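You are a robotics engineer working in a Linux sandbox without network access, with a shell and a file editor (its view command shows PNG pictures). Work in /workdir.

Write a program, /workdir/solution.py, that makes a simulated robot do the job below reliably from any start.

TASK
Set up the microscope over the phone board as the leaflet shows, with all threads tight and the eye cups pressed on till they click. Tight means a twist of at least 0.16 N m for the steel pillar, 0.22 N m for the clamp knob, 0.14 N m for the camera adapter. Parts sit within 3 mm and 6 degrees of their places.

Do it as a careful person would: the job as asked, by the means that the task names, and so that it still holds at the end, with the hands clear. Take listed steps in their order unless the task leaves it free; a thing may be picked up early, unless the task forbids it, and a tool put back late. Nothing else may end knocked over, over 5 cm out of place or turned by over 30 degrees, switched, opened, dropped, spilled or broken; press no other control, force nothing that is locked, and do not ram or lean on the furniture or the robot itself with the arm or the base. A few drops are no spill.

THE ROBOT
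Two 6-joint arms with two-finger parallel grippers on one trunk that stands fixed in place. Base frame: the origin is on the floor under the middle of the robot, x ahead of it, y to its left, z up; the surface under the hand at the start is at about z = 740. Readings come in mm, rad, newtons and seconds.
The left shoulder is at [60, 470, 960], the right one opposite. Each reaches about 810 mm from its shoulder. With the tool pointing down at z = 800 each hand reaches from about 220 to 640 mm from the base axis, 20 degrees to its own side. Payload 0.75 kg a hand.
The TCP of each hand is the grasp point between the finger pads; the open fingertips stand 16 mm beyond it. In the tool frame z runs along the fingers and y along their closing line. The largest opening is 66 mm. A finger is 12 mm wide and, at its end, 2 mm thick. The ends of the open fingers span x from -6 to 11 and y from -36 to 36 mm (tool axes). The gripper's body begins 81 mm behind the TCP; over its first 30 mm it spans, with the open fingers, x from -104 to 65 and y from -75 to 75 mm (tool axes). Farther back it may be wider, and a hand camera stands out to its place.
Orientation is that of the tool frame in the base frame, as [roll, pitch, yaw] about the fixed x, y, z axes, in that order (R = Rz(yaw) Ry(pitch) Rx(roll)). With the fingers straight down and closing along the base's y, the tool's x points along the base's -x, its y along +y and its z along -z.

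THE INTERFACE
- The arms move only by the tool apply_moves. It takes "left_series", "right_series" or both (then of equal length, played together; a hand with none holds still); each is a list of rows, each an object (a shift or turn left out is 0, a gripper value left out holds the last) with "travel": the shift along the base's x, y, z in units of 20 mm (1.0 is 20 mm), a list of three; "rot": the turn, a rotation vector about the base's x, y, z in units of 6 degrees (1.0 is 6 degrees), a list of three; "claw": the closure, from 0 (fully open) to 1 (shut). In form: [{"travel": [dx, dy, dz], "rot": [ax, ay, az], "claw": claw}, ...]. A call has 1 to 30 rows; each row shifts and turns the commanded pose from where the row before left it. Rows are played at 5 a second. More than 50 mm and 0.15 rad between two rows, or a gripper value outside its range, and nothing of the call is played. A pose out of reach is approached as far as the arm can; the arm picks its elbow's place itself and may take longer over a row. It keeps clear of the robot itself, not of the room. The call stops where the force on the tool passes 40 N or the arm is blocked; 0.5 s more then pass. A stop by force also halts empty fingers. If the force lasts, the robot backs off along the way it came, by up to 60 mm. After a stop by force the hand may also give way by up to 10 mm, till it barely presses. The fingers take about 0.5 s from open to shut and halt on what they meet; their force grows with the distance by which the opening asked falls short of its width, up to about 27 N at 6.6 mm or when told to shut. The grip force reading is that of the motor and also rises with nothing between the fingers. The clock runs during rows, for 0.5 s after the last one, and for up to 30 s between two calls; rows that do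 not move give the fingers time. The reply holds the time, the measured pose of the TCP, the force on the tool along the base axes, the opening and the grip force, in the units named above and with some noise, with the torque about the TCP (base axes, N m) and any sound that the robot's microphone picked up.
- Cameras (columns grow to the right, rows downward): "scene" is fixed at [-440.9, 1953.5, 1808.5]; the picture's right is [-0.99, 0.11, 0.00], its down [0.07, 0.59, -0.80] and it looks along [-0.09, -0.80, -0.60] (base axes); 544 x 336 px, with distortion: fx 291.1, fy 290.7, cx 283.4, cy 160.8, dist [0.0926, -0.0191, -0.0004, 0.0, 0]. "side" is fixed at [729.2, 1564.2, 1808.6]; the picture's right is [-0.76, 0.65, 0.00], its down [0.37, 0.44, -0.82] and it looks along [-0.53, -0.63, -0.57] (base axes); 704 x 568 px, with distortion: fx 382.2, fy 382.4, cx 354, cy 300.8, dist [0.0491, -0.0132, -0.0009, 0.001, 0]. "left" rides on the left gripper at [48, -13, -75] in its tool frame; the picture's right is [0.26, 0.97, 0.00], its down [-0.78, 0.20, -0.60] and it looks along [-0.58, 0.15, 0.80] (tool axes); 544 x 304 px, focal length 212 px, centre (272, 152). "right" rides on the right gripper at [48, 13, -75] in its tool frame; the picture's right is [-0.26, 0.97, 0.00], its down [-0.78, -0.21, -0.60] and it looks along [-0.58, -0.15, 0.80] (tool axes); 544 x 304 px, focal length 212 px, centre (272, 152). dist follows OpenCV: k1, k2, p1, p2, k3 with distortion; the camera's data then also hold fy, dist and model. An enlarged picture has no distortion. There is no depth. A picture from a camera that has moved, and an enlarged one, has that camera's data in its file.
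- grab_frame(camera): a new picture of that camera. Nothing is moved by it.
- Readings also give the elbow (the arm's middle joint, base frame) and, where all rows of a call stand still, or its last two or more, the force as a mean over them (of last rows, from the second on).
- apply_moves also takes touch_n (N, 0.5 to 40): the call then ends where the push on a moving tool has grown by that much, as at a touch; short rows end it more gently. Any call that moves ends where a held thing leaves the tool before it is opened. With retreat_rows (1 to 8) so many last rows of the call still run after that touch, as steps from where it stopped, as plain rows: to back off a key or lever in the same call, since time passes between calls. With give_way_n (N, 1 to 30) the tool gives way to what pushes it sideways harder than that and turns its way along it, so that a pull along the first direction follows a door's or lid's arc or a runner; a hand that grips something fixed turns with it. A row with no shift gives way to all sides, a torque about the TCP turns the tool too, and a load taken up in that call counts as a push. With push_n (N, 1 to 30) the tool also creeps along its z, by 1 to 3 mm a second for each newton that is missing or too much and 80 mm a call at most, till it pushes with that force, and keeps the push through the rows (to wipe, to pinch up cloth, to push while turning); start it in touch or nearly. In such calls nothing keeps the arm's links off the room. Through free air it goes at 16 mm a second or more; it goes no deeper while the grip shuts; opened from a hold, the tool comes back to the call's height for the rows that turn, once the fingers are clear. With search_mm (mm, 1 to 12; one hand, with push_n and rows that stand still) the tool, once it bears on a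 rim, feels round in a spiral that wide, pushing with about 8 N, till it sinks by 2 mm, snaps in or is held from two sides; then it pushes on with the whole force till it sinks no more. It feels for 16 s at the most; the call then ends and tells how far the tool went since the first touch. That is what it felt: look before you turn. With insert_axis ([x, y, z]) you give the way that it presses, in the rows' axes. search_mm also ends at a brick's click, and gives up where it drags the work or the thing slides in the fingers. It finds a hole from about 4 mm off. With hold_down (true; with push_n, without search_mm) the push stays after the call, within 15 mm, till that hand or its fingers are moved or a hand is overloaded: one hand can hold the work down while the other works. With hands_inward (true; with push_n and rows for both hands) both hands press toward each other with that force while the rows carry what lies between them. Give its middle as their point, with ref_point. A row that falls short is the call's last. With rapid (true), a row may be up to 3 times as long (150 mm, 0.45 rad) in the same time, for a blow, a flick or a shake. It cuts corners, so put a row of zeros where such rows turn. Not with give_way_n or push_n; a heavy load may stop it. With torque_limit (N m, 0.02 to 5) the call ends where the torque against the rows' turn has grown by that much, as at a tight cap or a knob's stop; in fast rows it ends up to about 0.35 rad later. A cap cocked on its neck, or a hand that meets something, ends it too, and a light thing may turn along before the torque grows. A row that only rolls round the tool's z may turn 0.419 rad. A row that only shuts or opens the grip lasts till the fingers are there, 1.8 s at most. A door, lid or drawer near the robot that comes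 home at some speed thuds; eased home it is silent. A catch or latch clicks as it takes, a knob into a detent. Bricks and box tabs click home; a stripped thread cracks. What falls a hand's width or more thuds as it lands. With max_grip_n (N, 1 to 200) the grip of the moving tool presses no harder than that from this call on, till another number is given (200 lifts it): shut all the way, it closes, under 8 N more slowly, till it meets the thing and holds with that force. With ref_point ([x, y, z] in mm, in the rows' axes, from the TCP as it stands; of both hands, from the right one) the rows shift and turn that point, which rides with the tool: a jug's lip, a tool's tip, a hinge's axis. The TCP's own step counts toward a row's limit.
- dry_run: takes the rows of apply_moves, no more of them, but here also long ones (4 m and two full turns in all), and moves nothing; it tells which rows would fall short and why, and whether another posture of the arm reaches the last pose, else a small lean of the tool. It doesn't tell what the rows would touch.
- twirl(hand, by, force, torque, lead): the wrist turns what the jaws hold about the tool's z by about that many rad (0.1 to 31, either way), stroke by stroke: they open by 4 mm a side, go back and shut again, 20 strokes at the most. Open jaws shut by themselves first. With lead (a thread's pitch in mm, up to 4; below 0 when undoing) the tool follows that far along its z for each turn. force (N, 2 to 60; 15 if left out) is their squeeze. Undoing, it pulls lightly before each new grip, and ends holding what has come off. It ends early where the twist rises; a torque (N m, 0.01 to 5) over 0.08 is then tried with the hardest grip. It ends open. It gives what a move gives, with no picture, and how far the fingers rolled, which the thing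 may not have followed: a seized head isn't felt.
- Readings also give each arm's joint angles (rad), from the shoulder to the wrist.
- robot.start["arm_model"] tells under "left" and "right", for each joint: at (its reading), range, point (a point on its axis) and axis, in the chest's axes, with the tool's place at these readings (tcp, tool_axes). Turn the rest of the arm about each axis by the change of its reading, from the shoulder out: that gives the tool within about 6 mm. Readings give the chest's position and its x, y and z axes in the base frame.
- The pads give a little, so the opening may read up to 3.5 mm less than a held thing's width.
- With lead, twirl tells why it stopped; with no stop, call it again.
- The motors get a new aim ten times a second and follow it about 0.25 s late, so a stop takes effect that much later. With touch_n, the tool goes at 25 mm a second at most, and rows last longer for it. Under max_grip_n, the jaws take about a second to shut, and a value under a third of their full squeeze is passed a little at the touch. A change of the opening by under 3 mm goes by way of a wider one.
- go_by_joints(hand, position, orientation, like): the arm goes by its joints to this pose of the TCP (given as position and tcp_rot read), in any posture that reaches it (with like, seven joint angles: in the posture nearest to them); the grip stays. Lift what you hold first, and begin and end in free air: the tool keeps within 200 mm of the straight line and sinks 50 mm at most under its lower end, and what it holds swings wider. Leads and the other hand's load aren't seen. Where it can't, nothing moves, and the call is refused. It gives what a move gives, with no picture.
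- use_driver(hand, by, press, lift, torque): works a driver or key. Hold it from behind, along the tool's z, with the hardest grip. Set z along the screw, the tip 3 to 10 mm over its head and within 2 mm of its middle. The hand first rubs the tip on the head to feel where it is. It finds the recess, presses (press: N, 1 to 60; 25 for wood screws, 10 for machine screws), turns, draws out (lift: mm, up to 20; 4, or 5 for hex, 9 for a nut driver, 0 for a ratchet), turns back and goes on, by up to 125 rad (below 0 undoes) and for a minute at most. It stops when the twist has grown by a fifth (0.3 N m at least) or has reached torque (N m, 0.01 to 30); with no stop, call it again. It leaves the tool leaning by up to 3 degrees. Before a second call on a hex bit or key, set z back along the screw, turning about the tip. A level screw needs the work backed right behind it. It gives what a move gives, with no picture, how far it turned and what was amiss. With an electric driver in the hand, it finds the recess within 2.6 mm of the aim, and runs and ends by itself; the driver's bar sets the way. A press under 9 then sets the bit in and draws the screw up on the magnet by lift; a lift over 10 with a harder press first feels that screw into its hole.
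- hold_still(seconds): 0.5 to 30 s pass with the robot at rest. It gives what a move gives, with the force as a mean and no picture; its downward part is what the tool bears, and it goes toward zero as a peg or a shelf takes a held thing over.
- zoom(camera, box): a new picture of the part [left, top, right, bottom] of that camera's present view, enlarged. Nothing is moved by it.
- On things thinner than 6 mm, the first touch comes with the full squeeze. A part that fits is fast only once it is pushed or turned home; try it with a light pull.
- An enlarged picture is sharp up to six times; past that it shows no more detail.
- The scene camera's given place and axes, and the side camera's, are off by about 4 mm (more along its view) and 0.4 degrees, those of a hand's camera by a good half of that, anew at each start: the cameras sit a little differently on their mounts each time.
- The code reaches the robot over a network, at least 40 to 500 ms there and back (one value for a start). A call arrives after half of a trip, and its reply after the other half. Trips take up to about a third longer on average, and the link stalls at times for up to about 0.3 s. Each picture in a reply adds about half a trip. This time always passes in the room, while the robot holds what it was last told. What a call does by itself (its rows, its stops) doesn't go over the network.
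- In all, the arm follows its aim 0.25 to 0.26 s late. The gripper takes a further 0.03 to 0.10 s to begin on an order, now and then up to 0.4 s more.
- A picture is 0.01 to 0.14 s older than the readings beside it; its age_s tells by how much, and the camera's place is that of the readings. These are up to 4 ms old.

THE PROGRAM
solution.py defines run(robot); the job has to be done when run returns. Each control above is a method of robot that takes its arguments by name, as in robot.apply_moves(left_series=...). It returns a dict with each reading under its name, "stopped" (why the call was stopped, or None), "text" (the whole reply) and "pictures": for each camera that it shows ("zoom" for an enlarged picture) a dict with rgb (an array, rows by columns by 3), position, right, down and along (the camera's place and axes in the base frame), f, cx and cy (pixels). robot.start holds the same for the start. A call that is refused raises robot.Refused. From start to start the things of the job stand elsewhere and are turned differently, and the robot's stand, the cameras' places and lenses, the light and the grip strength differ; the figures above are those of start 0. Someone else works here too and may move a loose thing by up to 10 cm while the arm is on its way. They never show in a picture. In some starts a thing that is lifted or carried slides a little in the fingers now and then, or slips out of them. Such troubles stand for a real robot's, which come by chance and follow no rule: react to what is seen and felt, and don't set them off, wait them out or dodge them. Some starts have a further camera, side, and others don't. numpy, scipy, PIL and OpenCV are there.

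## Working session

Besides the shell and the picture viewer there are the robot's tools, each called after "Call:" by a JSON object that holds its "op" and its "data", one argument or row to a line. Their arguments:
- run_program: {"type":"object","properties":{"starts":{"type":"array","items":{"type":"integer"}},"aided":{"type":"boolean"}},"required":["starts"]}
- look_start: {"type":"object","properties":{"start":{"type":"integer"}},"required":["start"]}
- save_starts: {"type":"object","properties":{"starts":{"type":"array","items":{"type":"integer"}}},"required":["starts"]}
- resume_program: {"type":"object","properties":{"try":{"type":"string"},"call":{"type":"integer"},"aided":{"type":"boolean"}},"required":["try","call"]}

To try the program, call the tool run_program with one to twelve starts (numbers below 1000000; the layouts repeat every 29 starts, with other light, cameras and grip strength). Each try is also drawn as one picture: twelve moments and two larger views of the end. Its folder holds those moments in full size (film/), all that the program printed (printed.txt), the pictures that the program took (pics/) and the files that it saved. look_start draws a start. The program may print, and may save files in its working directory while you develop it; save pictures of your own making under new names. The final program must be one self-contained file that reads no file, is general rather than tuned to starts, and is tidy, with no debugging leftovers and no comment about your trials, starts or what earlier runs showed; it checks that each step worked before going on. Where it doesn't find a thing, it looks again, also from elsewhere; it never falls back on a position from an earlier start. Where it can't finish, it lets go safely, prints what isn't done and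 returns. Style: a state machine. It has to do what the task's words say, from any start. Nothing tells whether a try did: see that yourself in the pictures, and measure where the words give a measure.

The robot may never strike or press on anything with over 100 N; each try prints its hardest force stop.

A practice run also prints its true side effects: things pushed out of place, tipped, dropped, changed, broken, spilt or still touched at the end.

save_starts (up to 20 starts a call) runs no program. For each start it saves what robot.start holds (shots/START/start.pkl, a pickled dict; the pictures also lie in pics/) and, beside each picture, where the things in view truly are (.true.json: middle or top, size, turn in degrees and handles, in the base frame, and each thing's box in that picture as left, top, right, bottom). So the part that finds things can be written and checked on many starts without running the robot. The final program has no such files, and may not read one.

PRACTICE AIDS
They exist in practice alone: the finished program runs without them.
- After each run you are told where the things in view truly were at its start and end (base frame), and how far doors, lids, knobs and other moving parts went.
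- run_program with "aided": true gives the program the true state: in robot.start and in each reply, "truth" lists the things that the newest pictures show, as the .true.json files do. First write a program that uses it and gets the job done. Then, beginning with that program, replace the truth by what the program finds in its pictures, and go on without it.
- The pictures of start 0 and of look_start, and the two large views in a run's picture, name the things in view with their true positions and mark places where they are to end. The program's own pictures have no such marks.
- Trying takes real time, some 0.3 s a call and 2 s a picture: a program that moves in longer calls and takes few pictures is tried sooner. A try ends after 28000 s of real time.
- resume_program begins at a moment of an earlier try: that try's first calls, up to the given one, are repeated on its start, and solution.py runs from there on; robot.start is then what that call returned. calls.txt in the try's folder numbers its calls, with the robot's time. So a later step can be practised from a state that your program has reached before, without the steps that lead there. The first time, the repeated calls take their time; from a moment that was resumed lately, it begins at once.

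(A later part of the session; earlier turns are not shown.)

```bash
cd /workdir && cat src/90_job.py
```

```text
# --------------------------------------------------------------------------
# The job
# --------------------------------------------------------------------------

class Step:
    """One part of the leaflet: `on` is the number of the step that brings its host, or None for the base."""

    def __init__(self, name, on, seat, rise, **fastening):
        self.name, self.on, self.seat, self.rise, self.fastening = name, on, seat, rise, fastening
        self.thing, self.done, self.fast = None, False, False


def leaflet():
    return [
        Step("stage mat", None, shift(STAGE_X, 0, PLATE), 3),
        Step("phone board", 0, shift(0, 0, 8), 1.2),
        Step("spot lamp", None, shift(STAGE_X, SOCKET_Y, SOCKET_FLOOR) @ turn_z(-90 * DEG), 15.3),
        Step("spot lamp", None, shift(STAGE_X, -SOCKET_Y, SOCKET_FLOOR) @ turn_z(90 * DEG), 15.3),
        Step("steel pillar", None, shift(STUD_X, 0, PLATE), 14.2, catch=6.3, pitch=1.5, twist=0.16),
        Step("red collar", 4, shift(0, 0, 95.3), 64),
        Step("focus arm", 4, shift(0, 0, 120.3), 39),
        Step("brass washer", 4, shift(0, 0, 160.3), 12.7),
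        Step("clamp knob", 4, shift(0, 0, 165.3), 8.5, catch=6.9, pitch=1.25, twist=0.22),
        Step("microscope head", 6, shift(RING_X, 0, -26), 44),
        Step("camera adapter", 9, shift(PORT_X, 0, 110), 8.2, catch=4.2, pitch=1.5, twist=0.14),
        Step("blue camera", 10, shift(0, 0, 14), 20),
        Step("eyepiece", 9, TUBES[0] @ shift(0, 0, -23), 23),
        Step("eyepiece", 9, TUBES[1] @ shift(0, 0, -23), 23),
        Step("eye cup", 12, shift(0, 0, 44), 6, click=True),
        Step("eye cup", 13, shift(0, 0, 44), 6, click=True),
    ]


HEAD, ADAPTER = 9, 10


class Job:
    """A state machine: each state is a method that returns the name of the next one."""

    PATIENCE = 7

    def __init__(self, robot):
        self.rig, self.scene, self.steps = Rig(robot), Scene(), leaflet()
        self.planner, self.hands = Planner(self.rig, self.scene), Hands(self.scene)
        self.state, self.calibration, self.bare, self.step, self.leg = "find_base", None, None, None, None
        self.edges, self.cleared, self.alignments, self.mishaps, self.clicks = None, False, 0, 0, 0

    def run(self):
        while self.state:
            self.advance()

    def advance(self):
        try:
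            self.state = getattr(self, self.state)()
        except Trouble as trouble:
            print(f"In the state '{self.state}': {trouble}.")
            note("TROUBLE", self.state, trouble)  # DEV
            self.mishaps += 1
            if self.mishaps > self.PATIENCE:
                self.state = {"give_up": "finish", "finish": None}.get(self.state, "give_up")
            elif self.leg and self.state != "finish":
                self.state = "recover"

    def find_base(self):
        rig, scene, arm = self.rig, self.scene, self.rig.right
        scene.blocks = [block((185, -900, 700), (900, 900, 915)), block((680, -900, 700), (1000, 900, 1030)),
                        block((-200, -900, 700), (1000, -610, 1600))]
        for each in rig.arms:
            each.sync()
        for spot in ((480, -110), (440, -250), (440, 20), (560, -110)):
            scene.go(arm, self.nearest_view(arm, scene.viewpoints(arm, np.r_[spot, TABLE], 310, 370, OPEN)), OPEN)
            picture = arm.snap()
            start = picture.T
            for _, T, _ in Search([picture], [], np.array([185.0, -700.0])).candidates("base", RESTS["base"], lambda cells: cells[..., 0] < 700, 4):
                self.scene.base, picture.T = Thing("base", T), start
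                self.calibration = Calibration(rig, self.scene.base)
                if self.calibration.learn(arm, picture):
                    return "calibrate"
        raise Trouble("the base was not found")

    @staticmethod
    def nearest_view(arm, postures):
        if not len(postures):
            raise Trouble(f"the {arm.name} arm has nowhere to look from")
        return min(postures, key=lambda q: norm((q - arm.goal) * LEVERS) + 1500 * arm.camera(q)[2, 2])

    def calibrate(self):
        scene, calibration = self.scene, self.calibration
        for arm in self.rig.arms:
            for _ in range(14):
                postures = scene.viewpoints(arm, self.scene.base.middle, 240, 380, OPEN, 55 * DEG)
                scene.go(arm, calibration.most_telling(arm, postures), OPEN)
                calibration.learn(arm, arm.snap(self.scene.base.corners(10 if calibration.count(arm) > 2 else 45)))
                if calibration.count(arm, fingers=True) < 2:
                    calibration.learn_fingers(arm, arm.snap(box=[136, 40, 408, 192]))
                if calibration.count(arm) >= 7:
                    break
            else:
                raise Trouble(f"the {arm.name} arm could not be calibrated")
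            note(arm.name, arm.errors[:6] / DEG, arm.errors[6:12], arm.errors[12:] / DEG, self.scene.base.T[:2, 3], heading(self.scene.base.T) / DEG)  # DEV
        scene.things = [scene.base]
        return "survey"

    def scan(self, cells):
        """Pictures that between them show these cells of the table."""
        pictures, left = [], np.ones(len(cells), bool)
        for arm in sorted(self.rig.arms, key=lambda each: each.parked):
            other = [each for each in self.rig.arms if each is not arm][0]
            own = np.linalg.norm(cells - arm.shoulder, axis=1) < np.linalg.norm(cells - other.shoulder, axis=1) + 60
            lens = self.rig.blank(EYE, finger_bodies(inv(arm.mount()), 0), 152)
            for _ in range(8):
                wanted = cells[left & own]
                if not len(wanted):
                    break
                targets = wanted[self.scene.random.choice(len(wanted), 4)]
                postures = np.vstack([self.scene.viewpoints(arm, t, 280, 400, 0, 45 * DEG, 22 * DEG)[:40] for t in targets])
                shown = [self.shown(lens, arm.camera(q), cells) for q in postures]
                gains = [(s & left).sum() - norm((q - arm.goal) * LEVERS) / 150 for s, q in zip(shown, postures)]
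                if not shown or not (shown[np.argmax(gains)] & left & own).any():
                    break
                self.scene.go(arm, postures[np.argmax(gains)], 0)
                pictures += [arm.snap(box=[u, 0, u + 272, 152]) for u in (0, 272)]
                left &= ~shown[np.argmax(gains)]
                note("scan", arm.name, left.sum(), (left & own).sum())  # DEV
                if (left & own).sum() < 0.02 * len(cells):
                    break
        return pictures

    @staticmethod
    def shown(lens, camera, cells):
        good = np.ones(len(cells), bool)
        for points in (cells, cells + 40 * UP):
            local = apply(inv(camera), points)
            pixels = lens.project(local)
            good &= (local[:, 2] > 50) & lens.inside(pixels, 8) & (lens.sample(lens.clear * 1.0, pixels[:, None] / 2)[:, 0, 0] > 0.9)
        return good & (np.linalg.norm(local, axis=1) < 520) & (unit(camera[:3, 3] - cells)[:, 2] > 0.6)

    def look_for(self, names, where, fallen=False):
        """Scans that part of the table for the named things; returns those found and the search."""
        cells = table_grid(35, (215, -660), (740, 450)).reshape(-1, 3)
        pictures = self.scan(cells[where(cells)])
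        save_survey(pictures)  # DEV
        search = Search(pictures, self.scene.things, self.edges, fallen)
        least = max(0.52 - 0.03 * self.mishaps, 0.43)
        return search.find(names, lambda cells: where(cells) & (cells[..., 0] < 800), least), search

    def survey(self):
        scene = self.scene
        missing = Counter([step.name for step in self.steps] + ["leaflet", "lamp holder"])
        missing -= Counter(thing.name for thing in scene.things)
        found, search = self.look_for(list(missing.elements()), lambda cells: cells[..., 0] > 0)
        scene.things, self.edges = scene.things + found, search.low
        missing -= Counter(thing.name for thing in found)
        if set(missing) & set(HOLDS) or ("leaflet" in missing and not self.mishaps):
            raise Trouble("not yet found: " + ", ".join(missing))
        scene.blocks = search.blocks() + scene.blocks[1:2] * ("leaflet" in missing)
        self.bare = search.cells[cv2.erode(search.bare.astype(np.uint8), np.ones((13, 13))) > 0][::3]
        self.bare, self.mishaps = self.bare[(self.bare[:, :2] > self.edges + 35).all(1)], 0
        note("blocks", [np.r_[b.shape.low[:2], b.shape.high[:2]].astype(int).tolist() for b in self.scene.blocks])  # DEV
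        return "clear"

    def loose(self):
        """The parts that still lie on the table."""
        return [thing for thing in self.scene.things if thing.name in HOLDS and not thing.host]

    def in_the_way(self, thing, built):
        """The part that has to be moved now so that this one can be taken when its turn comes."""
        def cost(obstacles):
            return self.planner.costs(thing, Place(thing.T), obstacles).min()
        names, around = [step.name for step in self.steps], self.scene.obstacles(thing)
        turn, others = names.index(thing.name), [other for other in self.loose() if other is not thing]
        gone = [other for other in others if names.index(other.name) <= turn]
        later = cost([body for body in around if body not in gone] + built[:turn])
        others.sort(key=lambda other: norm(other.middle - thing.middle))
        for k, mover in enumerate([thing] + others[:4] if later > 7 else []):
            if cost([body for body in around if body not in others[:k]]) + 6 < later:
                return mover

    def layout(self):
        """Each step's part where the leaflet has it."""
        built = []
        for step in self.steps:
            built.append(Thing(step.name, (self.scene.base if step.on is None else built[step.on]).T @ step.seat))
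        return built

    def clear(self):
        """Moves parts aside that the growing stand or a neighbour would put out of reach."""
        built = self.layout()
        for thing in self.loose():
            mover = self.in_the_way(thing, built)
            if mover:
                self.step = next(step for step in self.steps if step.name == mover.name and not step.done)
                target = Place(self.step.seat, built[self.step.on] if self.step.on is not None else self.scene.base,
                               self.step.rise)
                away = np.min([np.linalg.norm(self.bare - T[:3, 3], axis=1) for T in (thing.T, built[4].T)], axis=0)
                cost, self.leg = self.planner.plan(mover, Place(mover.T), target, self.bare[away > 190], False)
                if np.isfinite(cost):
                    note(*self.leg.info, "aside for", thing.name)  # DEV
                    return "take"
        self.cleared = True
        return "plan"

    def place_of(self, step):
        host = self.scene.base if step.on is None else self.steps[step.on].thing
        return Place(step.seat, host, step.rise, **step.fastening)

    def plan(self):
        """Chooses the next carry."""
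        steps, self.leg = [step for step in self.steps if not step.done], None
        limit = 1.5 if self.steps[ADAPTER].done and not self.steps[ADAPTER + 1].done else 8.0 if steps else 2.1
        if self.steps[ADAPTER].done and self.alignments < 5 and self.astray() > limit + 0.2 * self.alignments:
            return "align"
        if not steps:
            return "finish"
        if not self.cleared:
            return "clear"
        steps = [step for step in steps if step.name == steps[0].name]
        free = [t for t in self.scene.named(steps[0].name) if not any(t is step.thing for step in self.steps)]
        pairs = [(step, step.thing) for step in steps if step.thing] or list(itertools.product(steps, free))
        threaded = self.engaged(*pairs[0])
        cost, leg, self.step = self.first_of([
            self.planner.plan(thing, Place(thing.seat, thing.host, step.rise) if thing.host else Place(thing.T),
                              self.place_of(step), self.bare, threaded or None) + (step,) for step, thing in pairs])
        if not np.isfinite(cost):
            raise Trouble(f"no way was found to bring the {self.step.name} to its place")
        note(*leg.info)  # DEV
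        self.leg, self.step.thing = leg, leg.thing
        return "seize" if threaded else "take"

    @staticmethod
    def first_of(ways):
        """Two like parts are paired with their two places so that both get there. One that needs stops
        on its way goes first, while there is more room; otherwise the handier one does."""
        if len(ways) == 4:
            ways = min((ways[::3], ways[1:3]), key=lambda pair: sum(min(way[0], 70) for way in pair))
        ways = sorted(ways, key=lambda way: way[0])
        return ways[-1] if 20 < ways[-1][0] < np.inf else ways[0]

    def engaged(self, step, thing):
        """Whether the part has been turned into its thread."""
        if not (thing.host and thing.turned):
            return False
        return thing.turned < 4 * np.pi or offset(step.seat, thing.seat)[2] < self.place_of(step).catch - 1.5

    def take(self):
        self.hands.take(self.leg)
        return "hover"

    def seize(self):
        leg = self.leg
        leg.pick = leg.put
        leg.goal = self.hands.seize(leg) @ inv(leg.thing.seat) @ leg.target.seat @ leg.put
        leg.arm.held.weight = 0.0
        return "screw"

    def hover(self):
        self.hands.hover(self.leg)
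        return "put"

    def put(self):
        leg, self.clicks = self.leg, self.rig.clicks
        if not leg.target.host:
            self.hands.lower(leg)
            return "release"
        self.hands.insert(leg)
        self.scene.mount(leg.thing, leg.target.host, leg.target.seat)
        return "screw" if leg.target.twist else "press" if leg.target.click else "release"

    def screw(self):
        Screwing(self.hands, self.leg).run()
        self.leg.fast = True
        return "release"

    def press(self):
        self.leg.fast = self.hands.press(self.leg, self.clicks)
        return "release"

    def release(self):
        leg = self.leg
        self.hands.let_go(leg)
        if not leg.target.host:
            self.hands.eyes.on_table(leg.arm, leg.thing)
            return "plan"
        self.scene.mount(leg.thing, leg.target.host, leg.target.seat)
        return "check"

    def check(self):
        leg, eyes = self.leg, self.hands.eyes
        picture = leg.arm.snap(leg.thing.corners(25))
        if leg.target.twist or leg.target.click:
            eyes.find_stand(leg.arm)
        if not self.judge(eyes.on_stand(leg.arm, picture, leg.thing, spread(1.5, 3, 2, 3))[1]):
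            raise Trouble(f"the {leg.thing.name} does not seem to sit right")
        return "plan"

    def judge(self, seat):
        """Tells whether the part sits in the leg's place. A step is done once its part sits and is fast."""
        leg, step = self.leg, self.step
        miss = offset(leg.target.seat, seat)
        note("CHECK", leg.thing.name, miss * D6, truth(leg.thing.name)[-1:])  # DEV
        sits = (leg.thing.host is leg.target.host and norm(miss[:2]) < 2.8 and -3 < miss[2] < 1.9
                and norm(miss[3:5]) < 4 * DEG and (abs(miss[5]) < 4.5 * DEG or leg.thing.name in SWIVELS))
        if not sits:
            self.scene.mount(leg.thing, leg.thing.host, seat)
        elif leg.target.seat is step.seat and (leg.fast or leg.target.click or self.mishaps > 3):
            step.done, step.fast, self.mishaps, self.alignments = True, leg.fast, 0, 0
        return sits

    def astray(self):
        """How far the head and its eye cups are from their places over the base, at worst."""
        points = [(0, 0, 0), (RING_X / 3, 0, 0)] + [apply(tube, (0, 0, 32)) for tube in TUBES]
        misses = apply(self.steps[HEAD].thing.T, points) - apply(self.layout()[HEAD].T, points)
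        return np.linalg.norm(misses, axis=1).max()

    def align(self):
        head, self.alignments = self.steps[HEAD], self.alignments + 1
        place = Place(inv(self.scene.base.T) @ self.layout()[HEAD].T, self.scene.base)
        self.leg = self.planner.guide(head.thing, place)
        self.hands.align(self.leg)
        for step in (self.steps[head.on], head):
            self.scene.mount(step.thing, step.thing.host, step.seat)
        self.hands.eyes.find_stand(self.leg.arm)
        note("ALIGNED", self.astray(), np.array([heading(t.T) / DEG for t in (self.scene.base, self.steps[6].thing, head.thing)]), truth("focus arm"), truth("microscope head"))  # DEV
        return "plan"

    def recover(self):
        """Gets the hand clear after a mishap. A part that is still held is tried again, and then put
        down to be taken anew; any other is looked for."""
        leg, hands = self.leg, self.hands
        hands.withdraw(leg)
        if hands.carries(leg):
            hands.eyes.find_stand(leg.arm)
            leg.tries += 1
            if leg.tries > 1:
                self.planner.failures.append((leg.arm, leg.goal @ leg.hold.T @ shift(0, 0, -BACK)))
                self.leg = self.planner.aside(leg, self.bare)
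            return "hover"
        self.planner.failures.append((leg.arm, leg.source.T @ leg.pick @ leg.hold.T @ shift(0, 0, -BACK)))
        return "inspect" if leg.thing.host or norm((leg.thing.middle - self.scene.base.middle)[:2]) < 130 else "seek"

    def inspect(self):
        """Takes a second look at a part that should be on the stand."""
        leg, eyes, last = self.leg, self.hands.eyes, self.leg.thing.T
        eyes.find_stand(leg.arm)
        if leg.thing is self.steps[HEAD].thing and self.steps[HEAD].done:
            return "plan"
        if not leg.thing.host and leg.target.host:
            self.scene.mount(leg.thing, leg.target.host, leg.target.seat)
        for play in (spread(1.5, 3, 2, 3), spread(4, 7, 6, 8)) if leg.thing.host else ():
            with contextlib.suppress(Lost):
                self.judge(eyes.on_stand(leg.arm, eyes.view(leg.arm, [leg.thing], 130, 230, 30), leg.thing, play)[1])
                return "plan"
        self.scene.mount(leg.thing, None, None)
        leg.thing.T = last
        return "seek"

    def seek(self):
        """Looks for a part that was moved or has fallen: round its last place first, then all over the table."""
        scene, thing = self.scene, self.leg.thing
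        last, blocks, things = thing.middle[:2], scene.blocks, scene.things
        top = thing.shape.high[2] if thing.shape.high[2] > 85 else 45
        rest = scene.named("board rest") if thing.name == "phone board" else []
        scene.blocks = blocks + [block((-125, -125, 0), (125, 125, top), shift(*last, TABLE))]
        scene.things = [t for t in things if t is not thing and t not in rest]
        try:
            for reach in (150, 220, 1000):
                found = self.look_for([thing.name], lambda cells: np.linalg.norm(cells[..., :2] - last, axis=-1) < reach,
                                      True)[0]
                if found:
                    thing.T, things, self.cleared = found[0].T, scene.things + [thing] + (found[1:] or rest), False
                    return "plan"
        finally:
            scene.blocks, scene.things = blocks, things
        raise Trouble(f"the {thing.name} was not found again")

    def give_up(self):
        """Puts down what is held, if there is a place for it."""
        if self.leg:
            self.hands.withdraw(self.leg)
            if self.hands.carries(self.leg):
                leg = self.planner.aside(self.leg, self.bare)
                self.scene.go(leg.arm, leg.arm.solve(leg.tool(20)))
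                self.hands.lower(leg)
                self.hands.let_go(leg)
        return "finish"

    def finish(self):
        for arm in self.rig.arms:
            self.scene.park(arm)

    def report(self):
        left = [f"the {step.name} is not in its place" if not step.done else f"the {step.name} may not be fast"
                for step in self.steps if not (step.done and step.fast)]
        if self.steps[ADAPTER].done and self.astray() > 3:
            left.append(f"the head stands {self.astray():.1f} mm off its place")
        print("Not done: " + "; ".join(left) + "." if left else "The microscope is set up.")


def run(robot):
    job = Job(robot)
    job.run()
    job.report()
```

```bash
cd /workdir && cat src/80_skills.py
```

```text
# --------------------------------------------------------------------------
# Skills: looking, taking, fitting, screwing
# --------------------------------------------------------------------------

class Lost(Trouble):
    """A thing is not where it was thought to be."""


class Grip:
    """A part between the fingers, at the pose T in the tool frame."""

    def __init__(self, thing, hold, T):
        self.thing, self.hold, self.T, self.weight = thing, hold, T, WEIGHTS.get(thing.name, 0.3)

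    def balls(self):
        patches = self.thing.shape.patches[::3]
        return np.c_[apply(self.T, patches[:, :3] - 2 * patches[:, 3:6]), np.full(len(patches), 3.0)]


class Eyes:
    """Measures poses with a hand's camera. They come out in that arm's own reckoning,
    so what is left of its calibration errors cancels."""

    ENOUGH = 10

    def __init__(self, scene):
        self.scene = scene

    def on_table(self, arm, thing):
        picture = arm.snap(thing.corners(14))
        seen = Thing(thing.name, thing.T)
        fit = Fit([picture], [seen], [looseness(seen, 3.5, 5.0)], [t for t in self.scene.things if t is not thing])
        fit.run()
        note("table", thing.name, fit.share(seen), offset(thing.T, seen.T) * D6, fit=fit)  # DEV
        if fit.share(seen) < 0.5:
            raise Lost(f"the {thing.name} is not where it was")
        thing.T = seen.T
        return thing.T

    def in_hand(self, arm, picture):
        """Measures how the part sits between the fingers, where it may have slid or swung."""
        grip, best = arm.held, (0.0, None)
        others = [t for t in self.scene.things if t is not grip.thing]
        for slack, swing in ((1, 0), (3, 0), (3, 18), (3, -18), (3, 40), (3, -40), (3, 65), (3, -65)):
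            pad = picture.tool @ grip.hold.pad
            seen = Body(grip.thing.shape, pad @ turn_y(swing * DEG) @ inv(grip.hold.pad) @ grip.T)
            cov = np.diag((np.array([1.5 * slack, 0.4, 1.5 * slack, DEG, 3 * DEG * slack, 1.2 * DEG]) ** 2))
            fit = Fit([picture], [seen], [Unknown(pad, cov, [seen])], others)
            fit.run()
            T = unspun(grip.thing, inv(picture.tool) @ seen.T, grip.T)
            note("hand", grip.thing.name, slack, swing, fit.share(seen), offset(grip.T, T) * D6, "open", arm.opening, fit=fit)  # DEV
            if fit.share(seen) > best[0] + 0.04:
                best = fit.share(seen), T
            if best[0] > (0.68 if slack == 1 else 0.56):
                break
        if best[0] < 0.45:
            raise Trouble(f"the {grip.thing.name} is not seen in the hand")
        grip.T = best[1]

    def on_stand(self, arm, picture, thing, play, certain=False, swing=0.0):
        """Fits the picture to the stand, with each part within its play and the swivels within `swing`
        degrees more, and lets the stand follow what was seen. Returns one thing's pose for this arm and
        its pose on its host. Too little showing of it or, where it is `certain` to be there, of the
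        whole stand, counts as a loss."""
        camera, scene = picture.T, self.scene
        stand = {t: Body(t.shape, t.T) for t in scene.stand()}
        others = [stand.get(t, t) for t in scene.things if not (arm.held and t is arm.held.thing)]
        picture.blockers = self.blockers(arm)
        about, movers = pose(p=picture.tool[:3, 3]), {}
        for mover in [t for t in stand if t is thing or t.name in PLAY]:
            riders = [stand[t] for t in stand if mover in t.chain()]
            if mover is thing or sum(picture.outline(rider, others)[3].sum() for rider in riders) > 3:
                turns = swing * (1 + SWIVELS.index(mover.name)) if mover.name in SWIVELS else 0
                cov = (play if mover is thing else PLAY[mover.name]) + spread(0, 0, 0, turns)
                movers[mover] = Unknown(mover.T, cov, riders)
                for host in set(mover.chain()[1:]) & set(movers):
                    movers[host].children.append(movers[mover])
        unknowns = [Unknown(about, spread(1.5, 1.2, 0.3, 0.5), [picture])] + list(movers.values())
        if thing is scene.base and play[0, 0] > 4:
            unknowns.append(unknowns.pop(0))
        fit, seen = Fit([picture], list(stand.values()), unknowns, others), stand[thing]
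        if play[0, 0] > 50:
            fit.glance(0)
        fit.run()
        T, change = unspun(thing, seen.T, movers[thing].start), camera @ inv(picture.T)
        note("stand", thing.name, fit.share(seen), fit.share(*stand.values()), "of %.0f" % fit.support.get(id(seen), (0, 0))[1], "arm", offset(thing.T, change @ thing.T) * D6, "play", offset(movers[thing].start, T) * D6, "swivel", np.array([offset(u.start, u.T)[5] / DEG for t, u in movers.items() if t.name in SWIVELS]), fit=fit)  # DEV
        picture.T = camera
        if (fit.share(*stand.values()) if certain else fit.share(seen)) < 0.45:
            raise Lost(f"the {thing.name} is not where it was")
        for mover, unknown in movers.items():
            if mover is scene.base or mover.name in PLAY:
                scene.follow(mover, offset(unknown.start, unknown.T))
        scene.slide(change, about[:3, 3], 0.7)
        return change @ T, thing.host and inv(stand[thing.host].T) @ T

    def track(self, arm, picture, thing):
        """The pose of a part of the stand for this arm."""
        play = PLAY.get(thing.name, spread(0.3, 0.3, 0.15, 0.05))
        if self.sight(arm, picture.q, *self.scene.stand()) < self.ENOUGH:
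            return thing.T
        try:
            return self.on_stand(arm, picture, thing, play, True)[0]
        except Lost:
            return self.on_stand(arm, picture, thing, play, True, 4.0)[0]

    @staticmethod
    def blockers(arm):
        """What rides with the hand's camera, in its axes."""
        back = inv(arm.mount())
        load = [Body(arm.held.thing.shape, back @ arm.held.T, 0.8)] if arm.held else []
        return finger_bodies(back, arm.opening) + load

    def sight(self, arm, q, *things):
        """How much of the things' edges the hand's camera would show at this posture."""
        others = [t for t in self.scene.things if not (arm.held and t is arm.held.thing)]
        picture = arm.rig.blank(arm.camera(q), self.blockers(arm))
        return sum(picture.outline(thing, others)[3].sum() for thing in things)

    def view(self, arm, things, near, far, margin):
        """A picture of the things from a nearby spot that shows much of each."""
        corners = np.vstack([thing.corners(margin) for thing in things])
        postures = self.scene.viewpoints(arm, corners.mean(0), near, far, arm.opening, 58 * DEG)
        postures = sorted(postures, key=lambda q: norm((q - arm.goal) * LEVERS))[:48:4]
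        if not postures:
            raise Lost(f"the {arm.name} arm has nowhere to look at the {things[0].name} from")
        self.scene.go(arm, max(postures, key=lambda q: np.prod([1 + self.sight(arm, q, t) for t in things])))
        return arm.snap(corners)

    def find_stand(self, arm):
        """Measures the whole stand anew, since twisting and pressing shift the base and turn the swivels."""
        base = self.scene.base
        chief = [base] + [t for t in self.scene.stand() if t.name in SWIVELS]
        for reach in (4.0, 4.0, 15.0, 30.0):
            with contextlib.suppress(Lost):
                picture = self.view(arm, chief, 220, 320, 2 * reach)
                self.on_stand(arm, picture, base, spread(reach, 0.3, 0.1, reach / 2), swing=4.0)
                return self.on_stand(arm, picture, base, spread(1, 0.3, 0.1, 0.5))
        raise Trouble("the base is not where it was")


def unspun(thing, T, like):
    """A round thing's turn about its axis cannot be seen, so it keeps the one it had."""
    return T @ turn_z(-offset(like, T)[5]) if thing.name in ROUND else T


class Hands:
    def __init__(self, scene):
        self.scene, self.eyes = scene, Eyes(scene)

    @staticmethod
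    def reach(arm, T, limit=0.7, speed=60.0, **options):
        """Goes straight to a tool pose and settles there."""
        def miss(tool):
            change = offset(T, tool)
            return norm(change[:3]) + 40 * norm(change[3:])
        arm.slide(T, speed, **options)
        if miss(arm.tool()) > 10:
            raise Blocked(f"something is in the {arm.name} hand's way")
        arm.settle(miss, limit)

    @staticmethod
    def holds(arm, width):
        return width - 5 < arm.opening < width + 2.5

    def close(self, arm, width):
        arm.fingers(width + 2, 0)
        note("close", arm.opening, width, arm.grip)  # DEV
        if not self.holds(arm, width):
            raise Lost("the fingers did not close on the part")

    def locate(self, arm, thing):
        if not thing.host:
            return self.eyes.on_table(arm, thing)
        return self.eyes.on_stand(arm, arm.snap(thing.corners(20)), thing, spread(1, 2, 1.5, 2))[0]

    def seize(self, leg):
        """Closes the hand on the part where it is, and returns that pose."""
        arm, thing, grasp = leg.arm, leg.thing, leg.pick @ leg.hold.T
        self.scene.go(arm, arm.solve(thing.T @ grasp @ shift(0, 0, -BACK)), leg.hold.opening)
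        T = self.locate(arm, thing)
        gap = self.scene.gaps(*arm.balls(arm.solve(T @ grasp)[None], leg.hold.opening), [])[0, 0]
        tool = shift(0, 0, np.clip(0.3 - gap, 0, 3)) @ T @ grasp
        self.reach(arm, tool @ shift(0, 0, -BACK / 2), 4.0)
        if gap < 5:
            self.reach(arm, tool @ shift(0, 0, -7), 2.5, 40)
        self.reach(arm, tool, 1.1, 14 if gap < 5 else 40)
        self.close(arm, leg.hold.width)
        held = inv(arm.tool()) @ T @ leg.pick
        held[1, 3] -= (held @ leg.hold.T @ leg.hold.pad)[1, 3]
        arm.held = Grip(thing, leg.hold, held)
        return T

    def take(self, leg):
        arm, thing = leg.arm, leg.thing
        self.seize(leg)
        self.scene.mount(thing, None, None)
        thing.turned, thing.twists = 0.0, []
        arm.slide(leg.source.lifted(leg.source.rise + 25) @ arm.tool(arm.goal), 45)
        note("lifted lag", (arm.goal - arm.q) * 1000, arm.force)  # DEV
        self.look_at_load(arm, arm.snap(Body(thing.shape, arm.tool() @ arm.held.T).corners(6)))

    def look_at_load(self, arm, picture):
        if not self.holds(arm, arm.held.hold.width):
            raise Lost(f"the {arm.held.thing.name} slipped out")
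        self.eyes.in_hand(arm, picture)

    def look(self, leg):
        """Measures the held part and its place in one picture."""
        arm, place = leg.arm, leg.target
        mouth = apply(place.T, list(itertools.product((-32, 32), (-32, 32), (place.rise - 22, place.rise))))
        picture = arm.snap(np.vstack([mouth, Body(leg.thing.shape, arm.tool() @ arm.held.T).corners(5)]))
        self.look_at_load(arm, picture)
        if place.host:
            leg.goal = self.eyes.track(arm, picture, place.host) @ place.seat @ leg.put

    def hover(self, leg):
        """Brings the part over its place, by way of a spot from which the camera sees that place."""
        arm, place = leg.arm, leg.target
        leg.goal = place.T @ leg.put
        above = place.lifted(place.rise + 16) @ leg.goal @ inv(arm.held.T)
        back = unit((arm.mount()[:3, 2] @ above[:3, :3].T) * (-1, -1, 0))
        spots = arm.solve(np.array([pose(p=d * (apply(turn_z(a * DEG), back) + 0.2 * UP)) @ above for d, a in (
            (0, 0), (30, 0), (45, 70), (45, -70), (60, 0), (80, 70), (80, -70), (125, 80), (125, -80))]))
        usable = (leeway(spots) > 0.1) & (self.scene.room(arm, spots) > 6)
        sights = np.array([self.eyes.sight(arm, q, place.host) if place.host else 0 for q in spots]) * usable
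        spot = np.argmax(sights >= min(0.6 * sights.max(), 40))
        note("sights", sights)  # DEV
        if place.host and sights[spot] < self.eyes.ENOUGH:
            spot = 0
            self.eyes.find_stand(arm)
        self.scene.go(arm, spots[spot])
        self.look(leg)
        way = arm.solve(np.array([leg.tool(height) for height in (place.rise + 16, place.rise, 0)]))
        gaps = self.scene.gaps(*arm.balls(way, leg.hold.width + 2), self.scene.obstacles(leg.thing))
        if leeway(way).min() < -0.03 or gaps.min() < -3.5:
            leg.tries += 2
            raise Trouble(f"the {leg.thing.name} sits badly in the hand")
        if spot:
            self.scene.go(arm, way[0])

    def lower(self, leg):
        """Sets the part down on the table."""
        arm = leg.arm
        self.reach(arm, shift(0, 0, 4) @ leg.tool(0), 2.5)
        arm.slide(shift(0, 0, -2) @ leg.tool(0), 12)

    def insert(self, leg):
        """Feels the part into its place. Where it bears on the rim, it is lifted and tried a little aside."""
        arm, place = leg.arm, leg.target
        for k in range(12):
            side = 0.65 * np.sqrt(max(k - 1, 0)) * np.array([np.cos(2.4 * k), np.sin(2.4 * k)]) * (not place.shallow)
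            leg.goal = leg.goal @ shift(*side, 0)
            self.descend(leg)
            note("try", k, side, leg.foot())  # DEV
            if self.lay(leg) if place.shallow else self.feed(leg, 6 + 4 * (k > 5)):
                return
            arm.slide(leg.tool(place.rise + 13), 35)
            arm.sync()
            self.look(leg)
        raise Trouble(f"the {leg.thing.name} does not go in")

    @staticmethod
    def descend(leg):
        """Comes down to just over the rim in steps, each of which takes out some of the last one's miss."""
        for height in (8, 4.5, 2, 5, 2, 5, 2):
            leg.arm.slide(leg.tool(leg.target.rise + height), 30)
            leg.arm.correct(0.4)
            if height < 3 and norm(leg.foot()[:2]) < 1.2:
                break

    def lay(self, leg):
        """Lowers a flat part between its rims, and sees whether it got there."""
        leg.arm.slide(leg.tool(-2), 10)
        self.look(leg)
        foot = leg.foot()
        note("  lay", foot, leg.arm.force)  # DEV
        return abs(foot[:2]).max() < 0.55 + 0.2 * leg.target.rise and foot[2] < 0.4 + leg.target.rise / 2

    def feed(self, leg, most):
        """Moves the part down its axis, giving way to the sides. Where it is held up, the hand pushes
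        harder, on the rim with a little over `most` newtons; tells whether the part got home."""
        arm, place, force = leg.arm, leg.target, 0.0
        height, bottom, deep = place.rise, place.catch, place.rise - 5
        for _ in range(16):
            step = 16 if height < deep else 2
            try:
                arm.slide(leg.tool(max(height - step, bottom - 1)), 8 + step,
                          push=-force * leg.goal[:3, 2] if force else None)
            except Blocked:
                force += 3.5
            before, height = height, leg.foot()[2]
            note("  feed", force, leg.foot(), offset(leg.goal, arm.tool() @ arm.held.T)[3:] / DEG, arm.force, arm.opening)  # DEV
            if not self.holds(arm, leg.hold.width):
                raise Lost(f"the {leg.thing.name} slipped out")
            sinks = height < before - 0.4 * min(step, 3)
            if (force and sinks) or height < deep:
                leg.comply()
            if sinks:
                force = min(force, 3.5)
            elif force > 3 and height < bottom + min(2.5, 0.5 + (place.rise - bottom) / 3):
                return True
            elif force > (10 if height < deep else most):
                return False
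            else:
                force += 3.5
        return False

    def press(self, leg, heard):
        """Presses the part on, harder each time, till the robot has heard more clicks than before."""
        for force in (5, 9, 13):
            if leg.arm.rig.clicks > heard:
                break
            leg.arm.slide(leg.tool(0), 12, push=-force * leg.goal[:3, 2])
            note("press", force, leg.foot(), leg.arm.force, leg.arm.rig.clicks)  # DEV
        return leg.arm.rig.clicks > heard

    def align(self, leg):
        """Grips the head and moves it, with the focus arm, to where it belongs over the base."""
        arm, head, force = leg.arm, leg.thing, 0.0
        correction = inv(head.T) @ leg.target.T
        leg.goal = self.seize(leg) @ correction
        arm.held.weight = 0.0
        for _ in range(14):
            arm.slide(leg.tool(0), 20, push=force * leg.goal[:3, 1])
            miss = leg.foot()[1]
            note("  align", force, leg.foot(), offset(leg.goal, arm.tool() @ arm.held.T)[3:] / DEG, arm.force)  # DEV
            if abs(miss) < 0.4:
                break
            force = np.clip(force * (force * miss < 0) - np.clip(0.7 * miss, -1.5, 1.5), -8, 8)
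        self.let_go(leg)

    def let_go(self, leg):
        """Eases off, opens and draws back."""
        arm, grip = leg.arm, leg.arm.held
        here = arm.tool()
        grip.thing.T, arm.held = here @ grip.T, None
        arm.fingers(grip.hold.opening)
        arm.slide(here @ shift(0, 0, -BACK), 50)

    def withdraw(self, leg):
        """Draws a carried part out of its place, or the open hand off the part."""
        arm = leg.arm
        if self.carries(leg):
            foot = leg.foot()
            if norm(foot[:2]) < 15 and foot[2] < leg.target.rise + 14:
                arm.slide(leg.tool(leg.target.rise + 16, foot[:2]), 35)
            return
        if arm.held and not leg.thing.host:
            leg.thing.T = arm.tool() @ arm.held.T
        arm.held = None
        arm.fingers(leg.hold.opening)
        if leg.thing.shape.distance(apply(inv(leg.thing.T) @ arm.tool(), [TIP * UP]))[0] < 12:
            with contextlib.suppress(Trouble):
                arm.slide(arm.tool() @ shift(0, 0, -BACK), 50)

    def carries(self, leg):
        return bool(leg.arm.held) and not leg.thing.host and self.holds(leg.arm, leg.hold.width)


class Screwing:
    """Turns a part in by swinging the whole hand round its axis, stroke by stroke. The joints'
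    friction shows in the twist that is read, so the twist counts from what the free turns gave."""

    PIECE, PROBE = 33 * DEG, 11 * DEG

    def __init__(self, hands, leg):
        self.hands, self.leg, self.arm, self.scene = hands, leg, leg.arm, hands.scene
        self.thing, self.lead = leg.thing, leg.target.pitch / (2 * np.pi)
        self.mount()
        on, back = swings(self.scene, self.arm, leg.thing, leg.hold, leg.goal, leg.target.catch)
        self.low, self.high = -min(on[0], 170 * DEG), min(back[0], 170 * DEG)
        note("sweep", self.low / DEG, self.high / DEG)  # DEV
        if self.high - self.low < 30 * DEG:
            raise Trouble(f"there is no room to turn the {leg.thing.name}")

    def mount(self):
        self.scene.mount(self.thing, self.leg.target.host, self.leg.target.seat @ shift(0, 0, self.height))

    def grasp(self, angle, height):
        return self.leg.goal @ shift(0, 0, height) @ turn_z(angle) @ self.leg.hold.T

    @property
    def angle(self):
        return heading(inv(self.leg.goal) @ self.arm.tool() @ inv(self.leg.hold.T))

    @property
    def height(self):
        return max(self.leg.target.catch - self.lead * self.thing.turned, 0)

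    def rise(self, k):
        """By how much the k-th twist from the end exceeds that of the free turns near its angle."""
        if len(self.thing.twists) < 9:
            return 0.0
        angles, twists = np.array(self.thing.twists).T
        near = np.argsort(abs(angles[:-3] - angles[-k]))[:max(6, len(twists) // 3)]
        return twists[-k] - np.median(twists[near])

    def homeward(self):
        """A small shift against the swing of the focus arm, if the thread rides on that."""
        for host in self.leg.target.host.chain():
            if host.name == "focus arm":
                return host.T[:3, 1] * np.clip(45 * heading(host.seat), -2, 2)
        return np.zeros(3)

    def tight(self):
        """Whether the twist is well over the one asked for, or has been over it for long."""
        rises = np.array([self.rise(k) for k in range(1, 7)]) / self.leg.target.twist
        return rises[:3].min() > 0.6 and (rises[:3].mean() > 1.35 or rises.mean() > 1.15)

    def stroke(self):
        """One swing in pieces, short ones where the twist rises; tells whether the part is tight."""
        arm, leg = self.arm, self.leg
        start, first, done = inv(leg.goal) @ arm.tool(), self.angle, 0.0
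        way = inv(leg.goal)[:3, :3] @ self.homeward()
        while first - done > self.low + 3 * DEG:
            left = first - done - self.low
            piece = left / np.ceil(left / (self.PROBE if self.rise(1) > 0.55 * leg.target.twist else self.PIECE))
            path = arm.solve(np.array([leg.goal @ pose(p=way * min(a, 1) - self.lead * a * UP) @ turn_z(-a) @ start
                                       for a in done + np.linspace(0, piece, 10)]))
            arm.follow(arm.timed(path, 150), push=-2.5 * UP)
            done, self.thing.turned = done + piece, self.thing.turned + piece
            lever = (arm.tool() - leg.goal)[:3, 3] / 1000
            self.thing.twists.append((first - done, arm.moment[2] + np.cross(lever, arm.force)[2]))
            note("  piece %.0f at %.0f twist %.2f rise %.2f" % (self.thing.turned / DEG, (first - done) / DEG, self.thing.twists[-1][1], self.rise(1)), (arm.tool() - arm.tool(arm.goal))[:3, 3], arm.opening)  # DEV
            if self.tight():
                return True
            if not self.hands.holds(arm, leg.hold.width):
                break
        return False

    def regrip(self):
        """Lets go, swings back, finds the axis again and closes on it."""
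        arm, leg, thing = self.arm, self.leg, self.leg.thing
        arm.held = None
        self.mount()
        arm.fingers(leg.hold.width + 14)
        path = arm.solve(np.array([self.grasp(a, self.height) for a in np.linspace(self.angle, self.high, 30)]))
        arm.follow(arm.timed(path, 230))
        with contextlib.suppress(Lost):
            own, seat = self.hands.eyes.on_stand(arm, arm.snap(thing.corners(25)), thing, spread(0.3, 1.2, 0.1, 0.01),
                                                 swing=1.5)
            note("height", self.height, (inv(leg.target.seat) @ seat)[2, 3], truth(thing.name))  # DEV
            leg.goal = leg.goal @ shift(*apply(inv(leg.goal) @ own, leg.hold.point)[:2], 0)
        self.hands.reach(arm, self.grasp(self.high, self.height), 2.0)
        self.hands.close(arm, leg.hold.width)
        point = apply(leg.goal, leg.hold.point + self.height * UP)
        leg.goal = pose(p=-apply(inv(arm.tool()), point)[1] * arm.tool()[:3, 1] * (1, 1, 0)) @ leg.goal
        arm.held = Grip(thing, leg.hold, inv(arm.tool()) @ leg.goal @ shift(0, 0, self.height))
        arm.held.weight = 0.0

    def run(self):
        most = max(self.leg.target.catch / self.lead, self.thing.turned - 2 * np.pi) + 4 * np.pi
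        self.arm.held.weight *= 0.5
        while not self.stroke():
            if self.thing.turned > most:
                raise Trouble(f"the {self.leg.thing.name} does not get tight")
            self.regrip()
```

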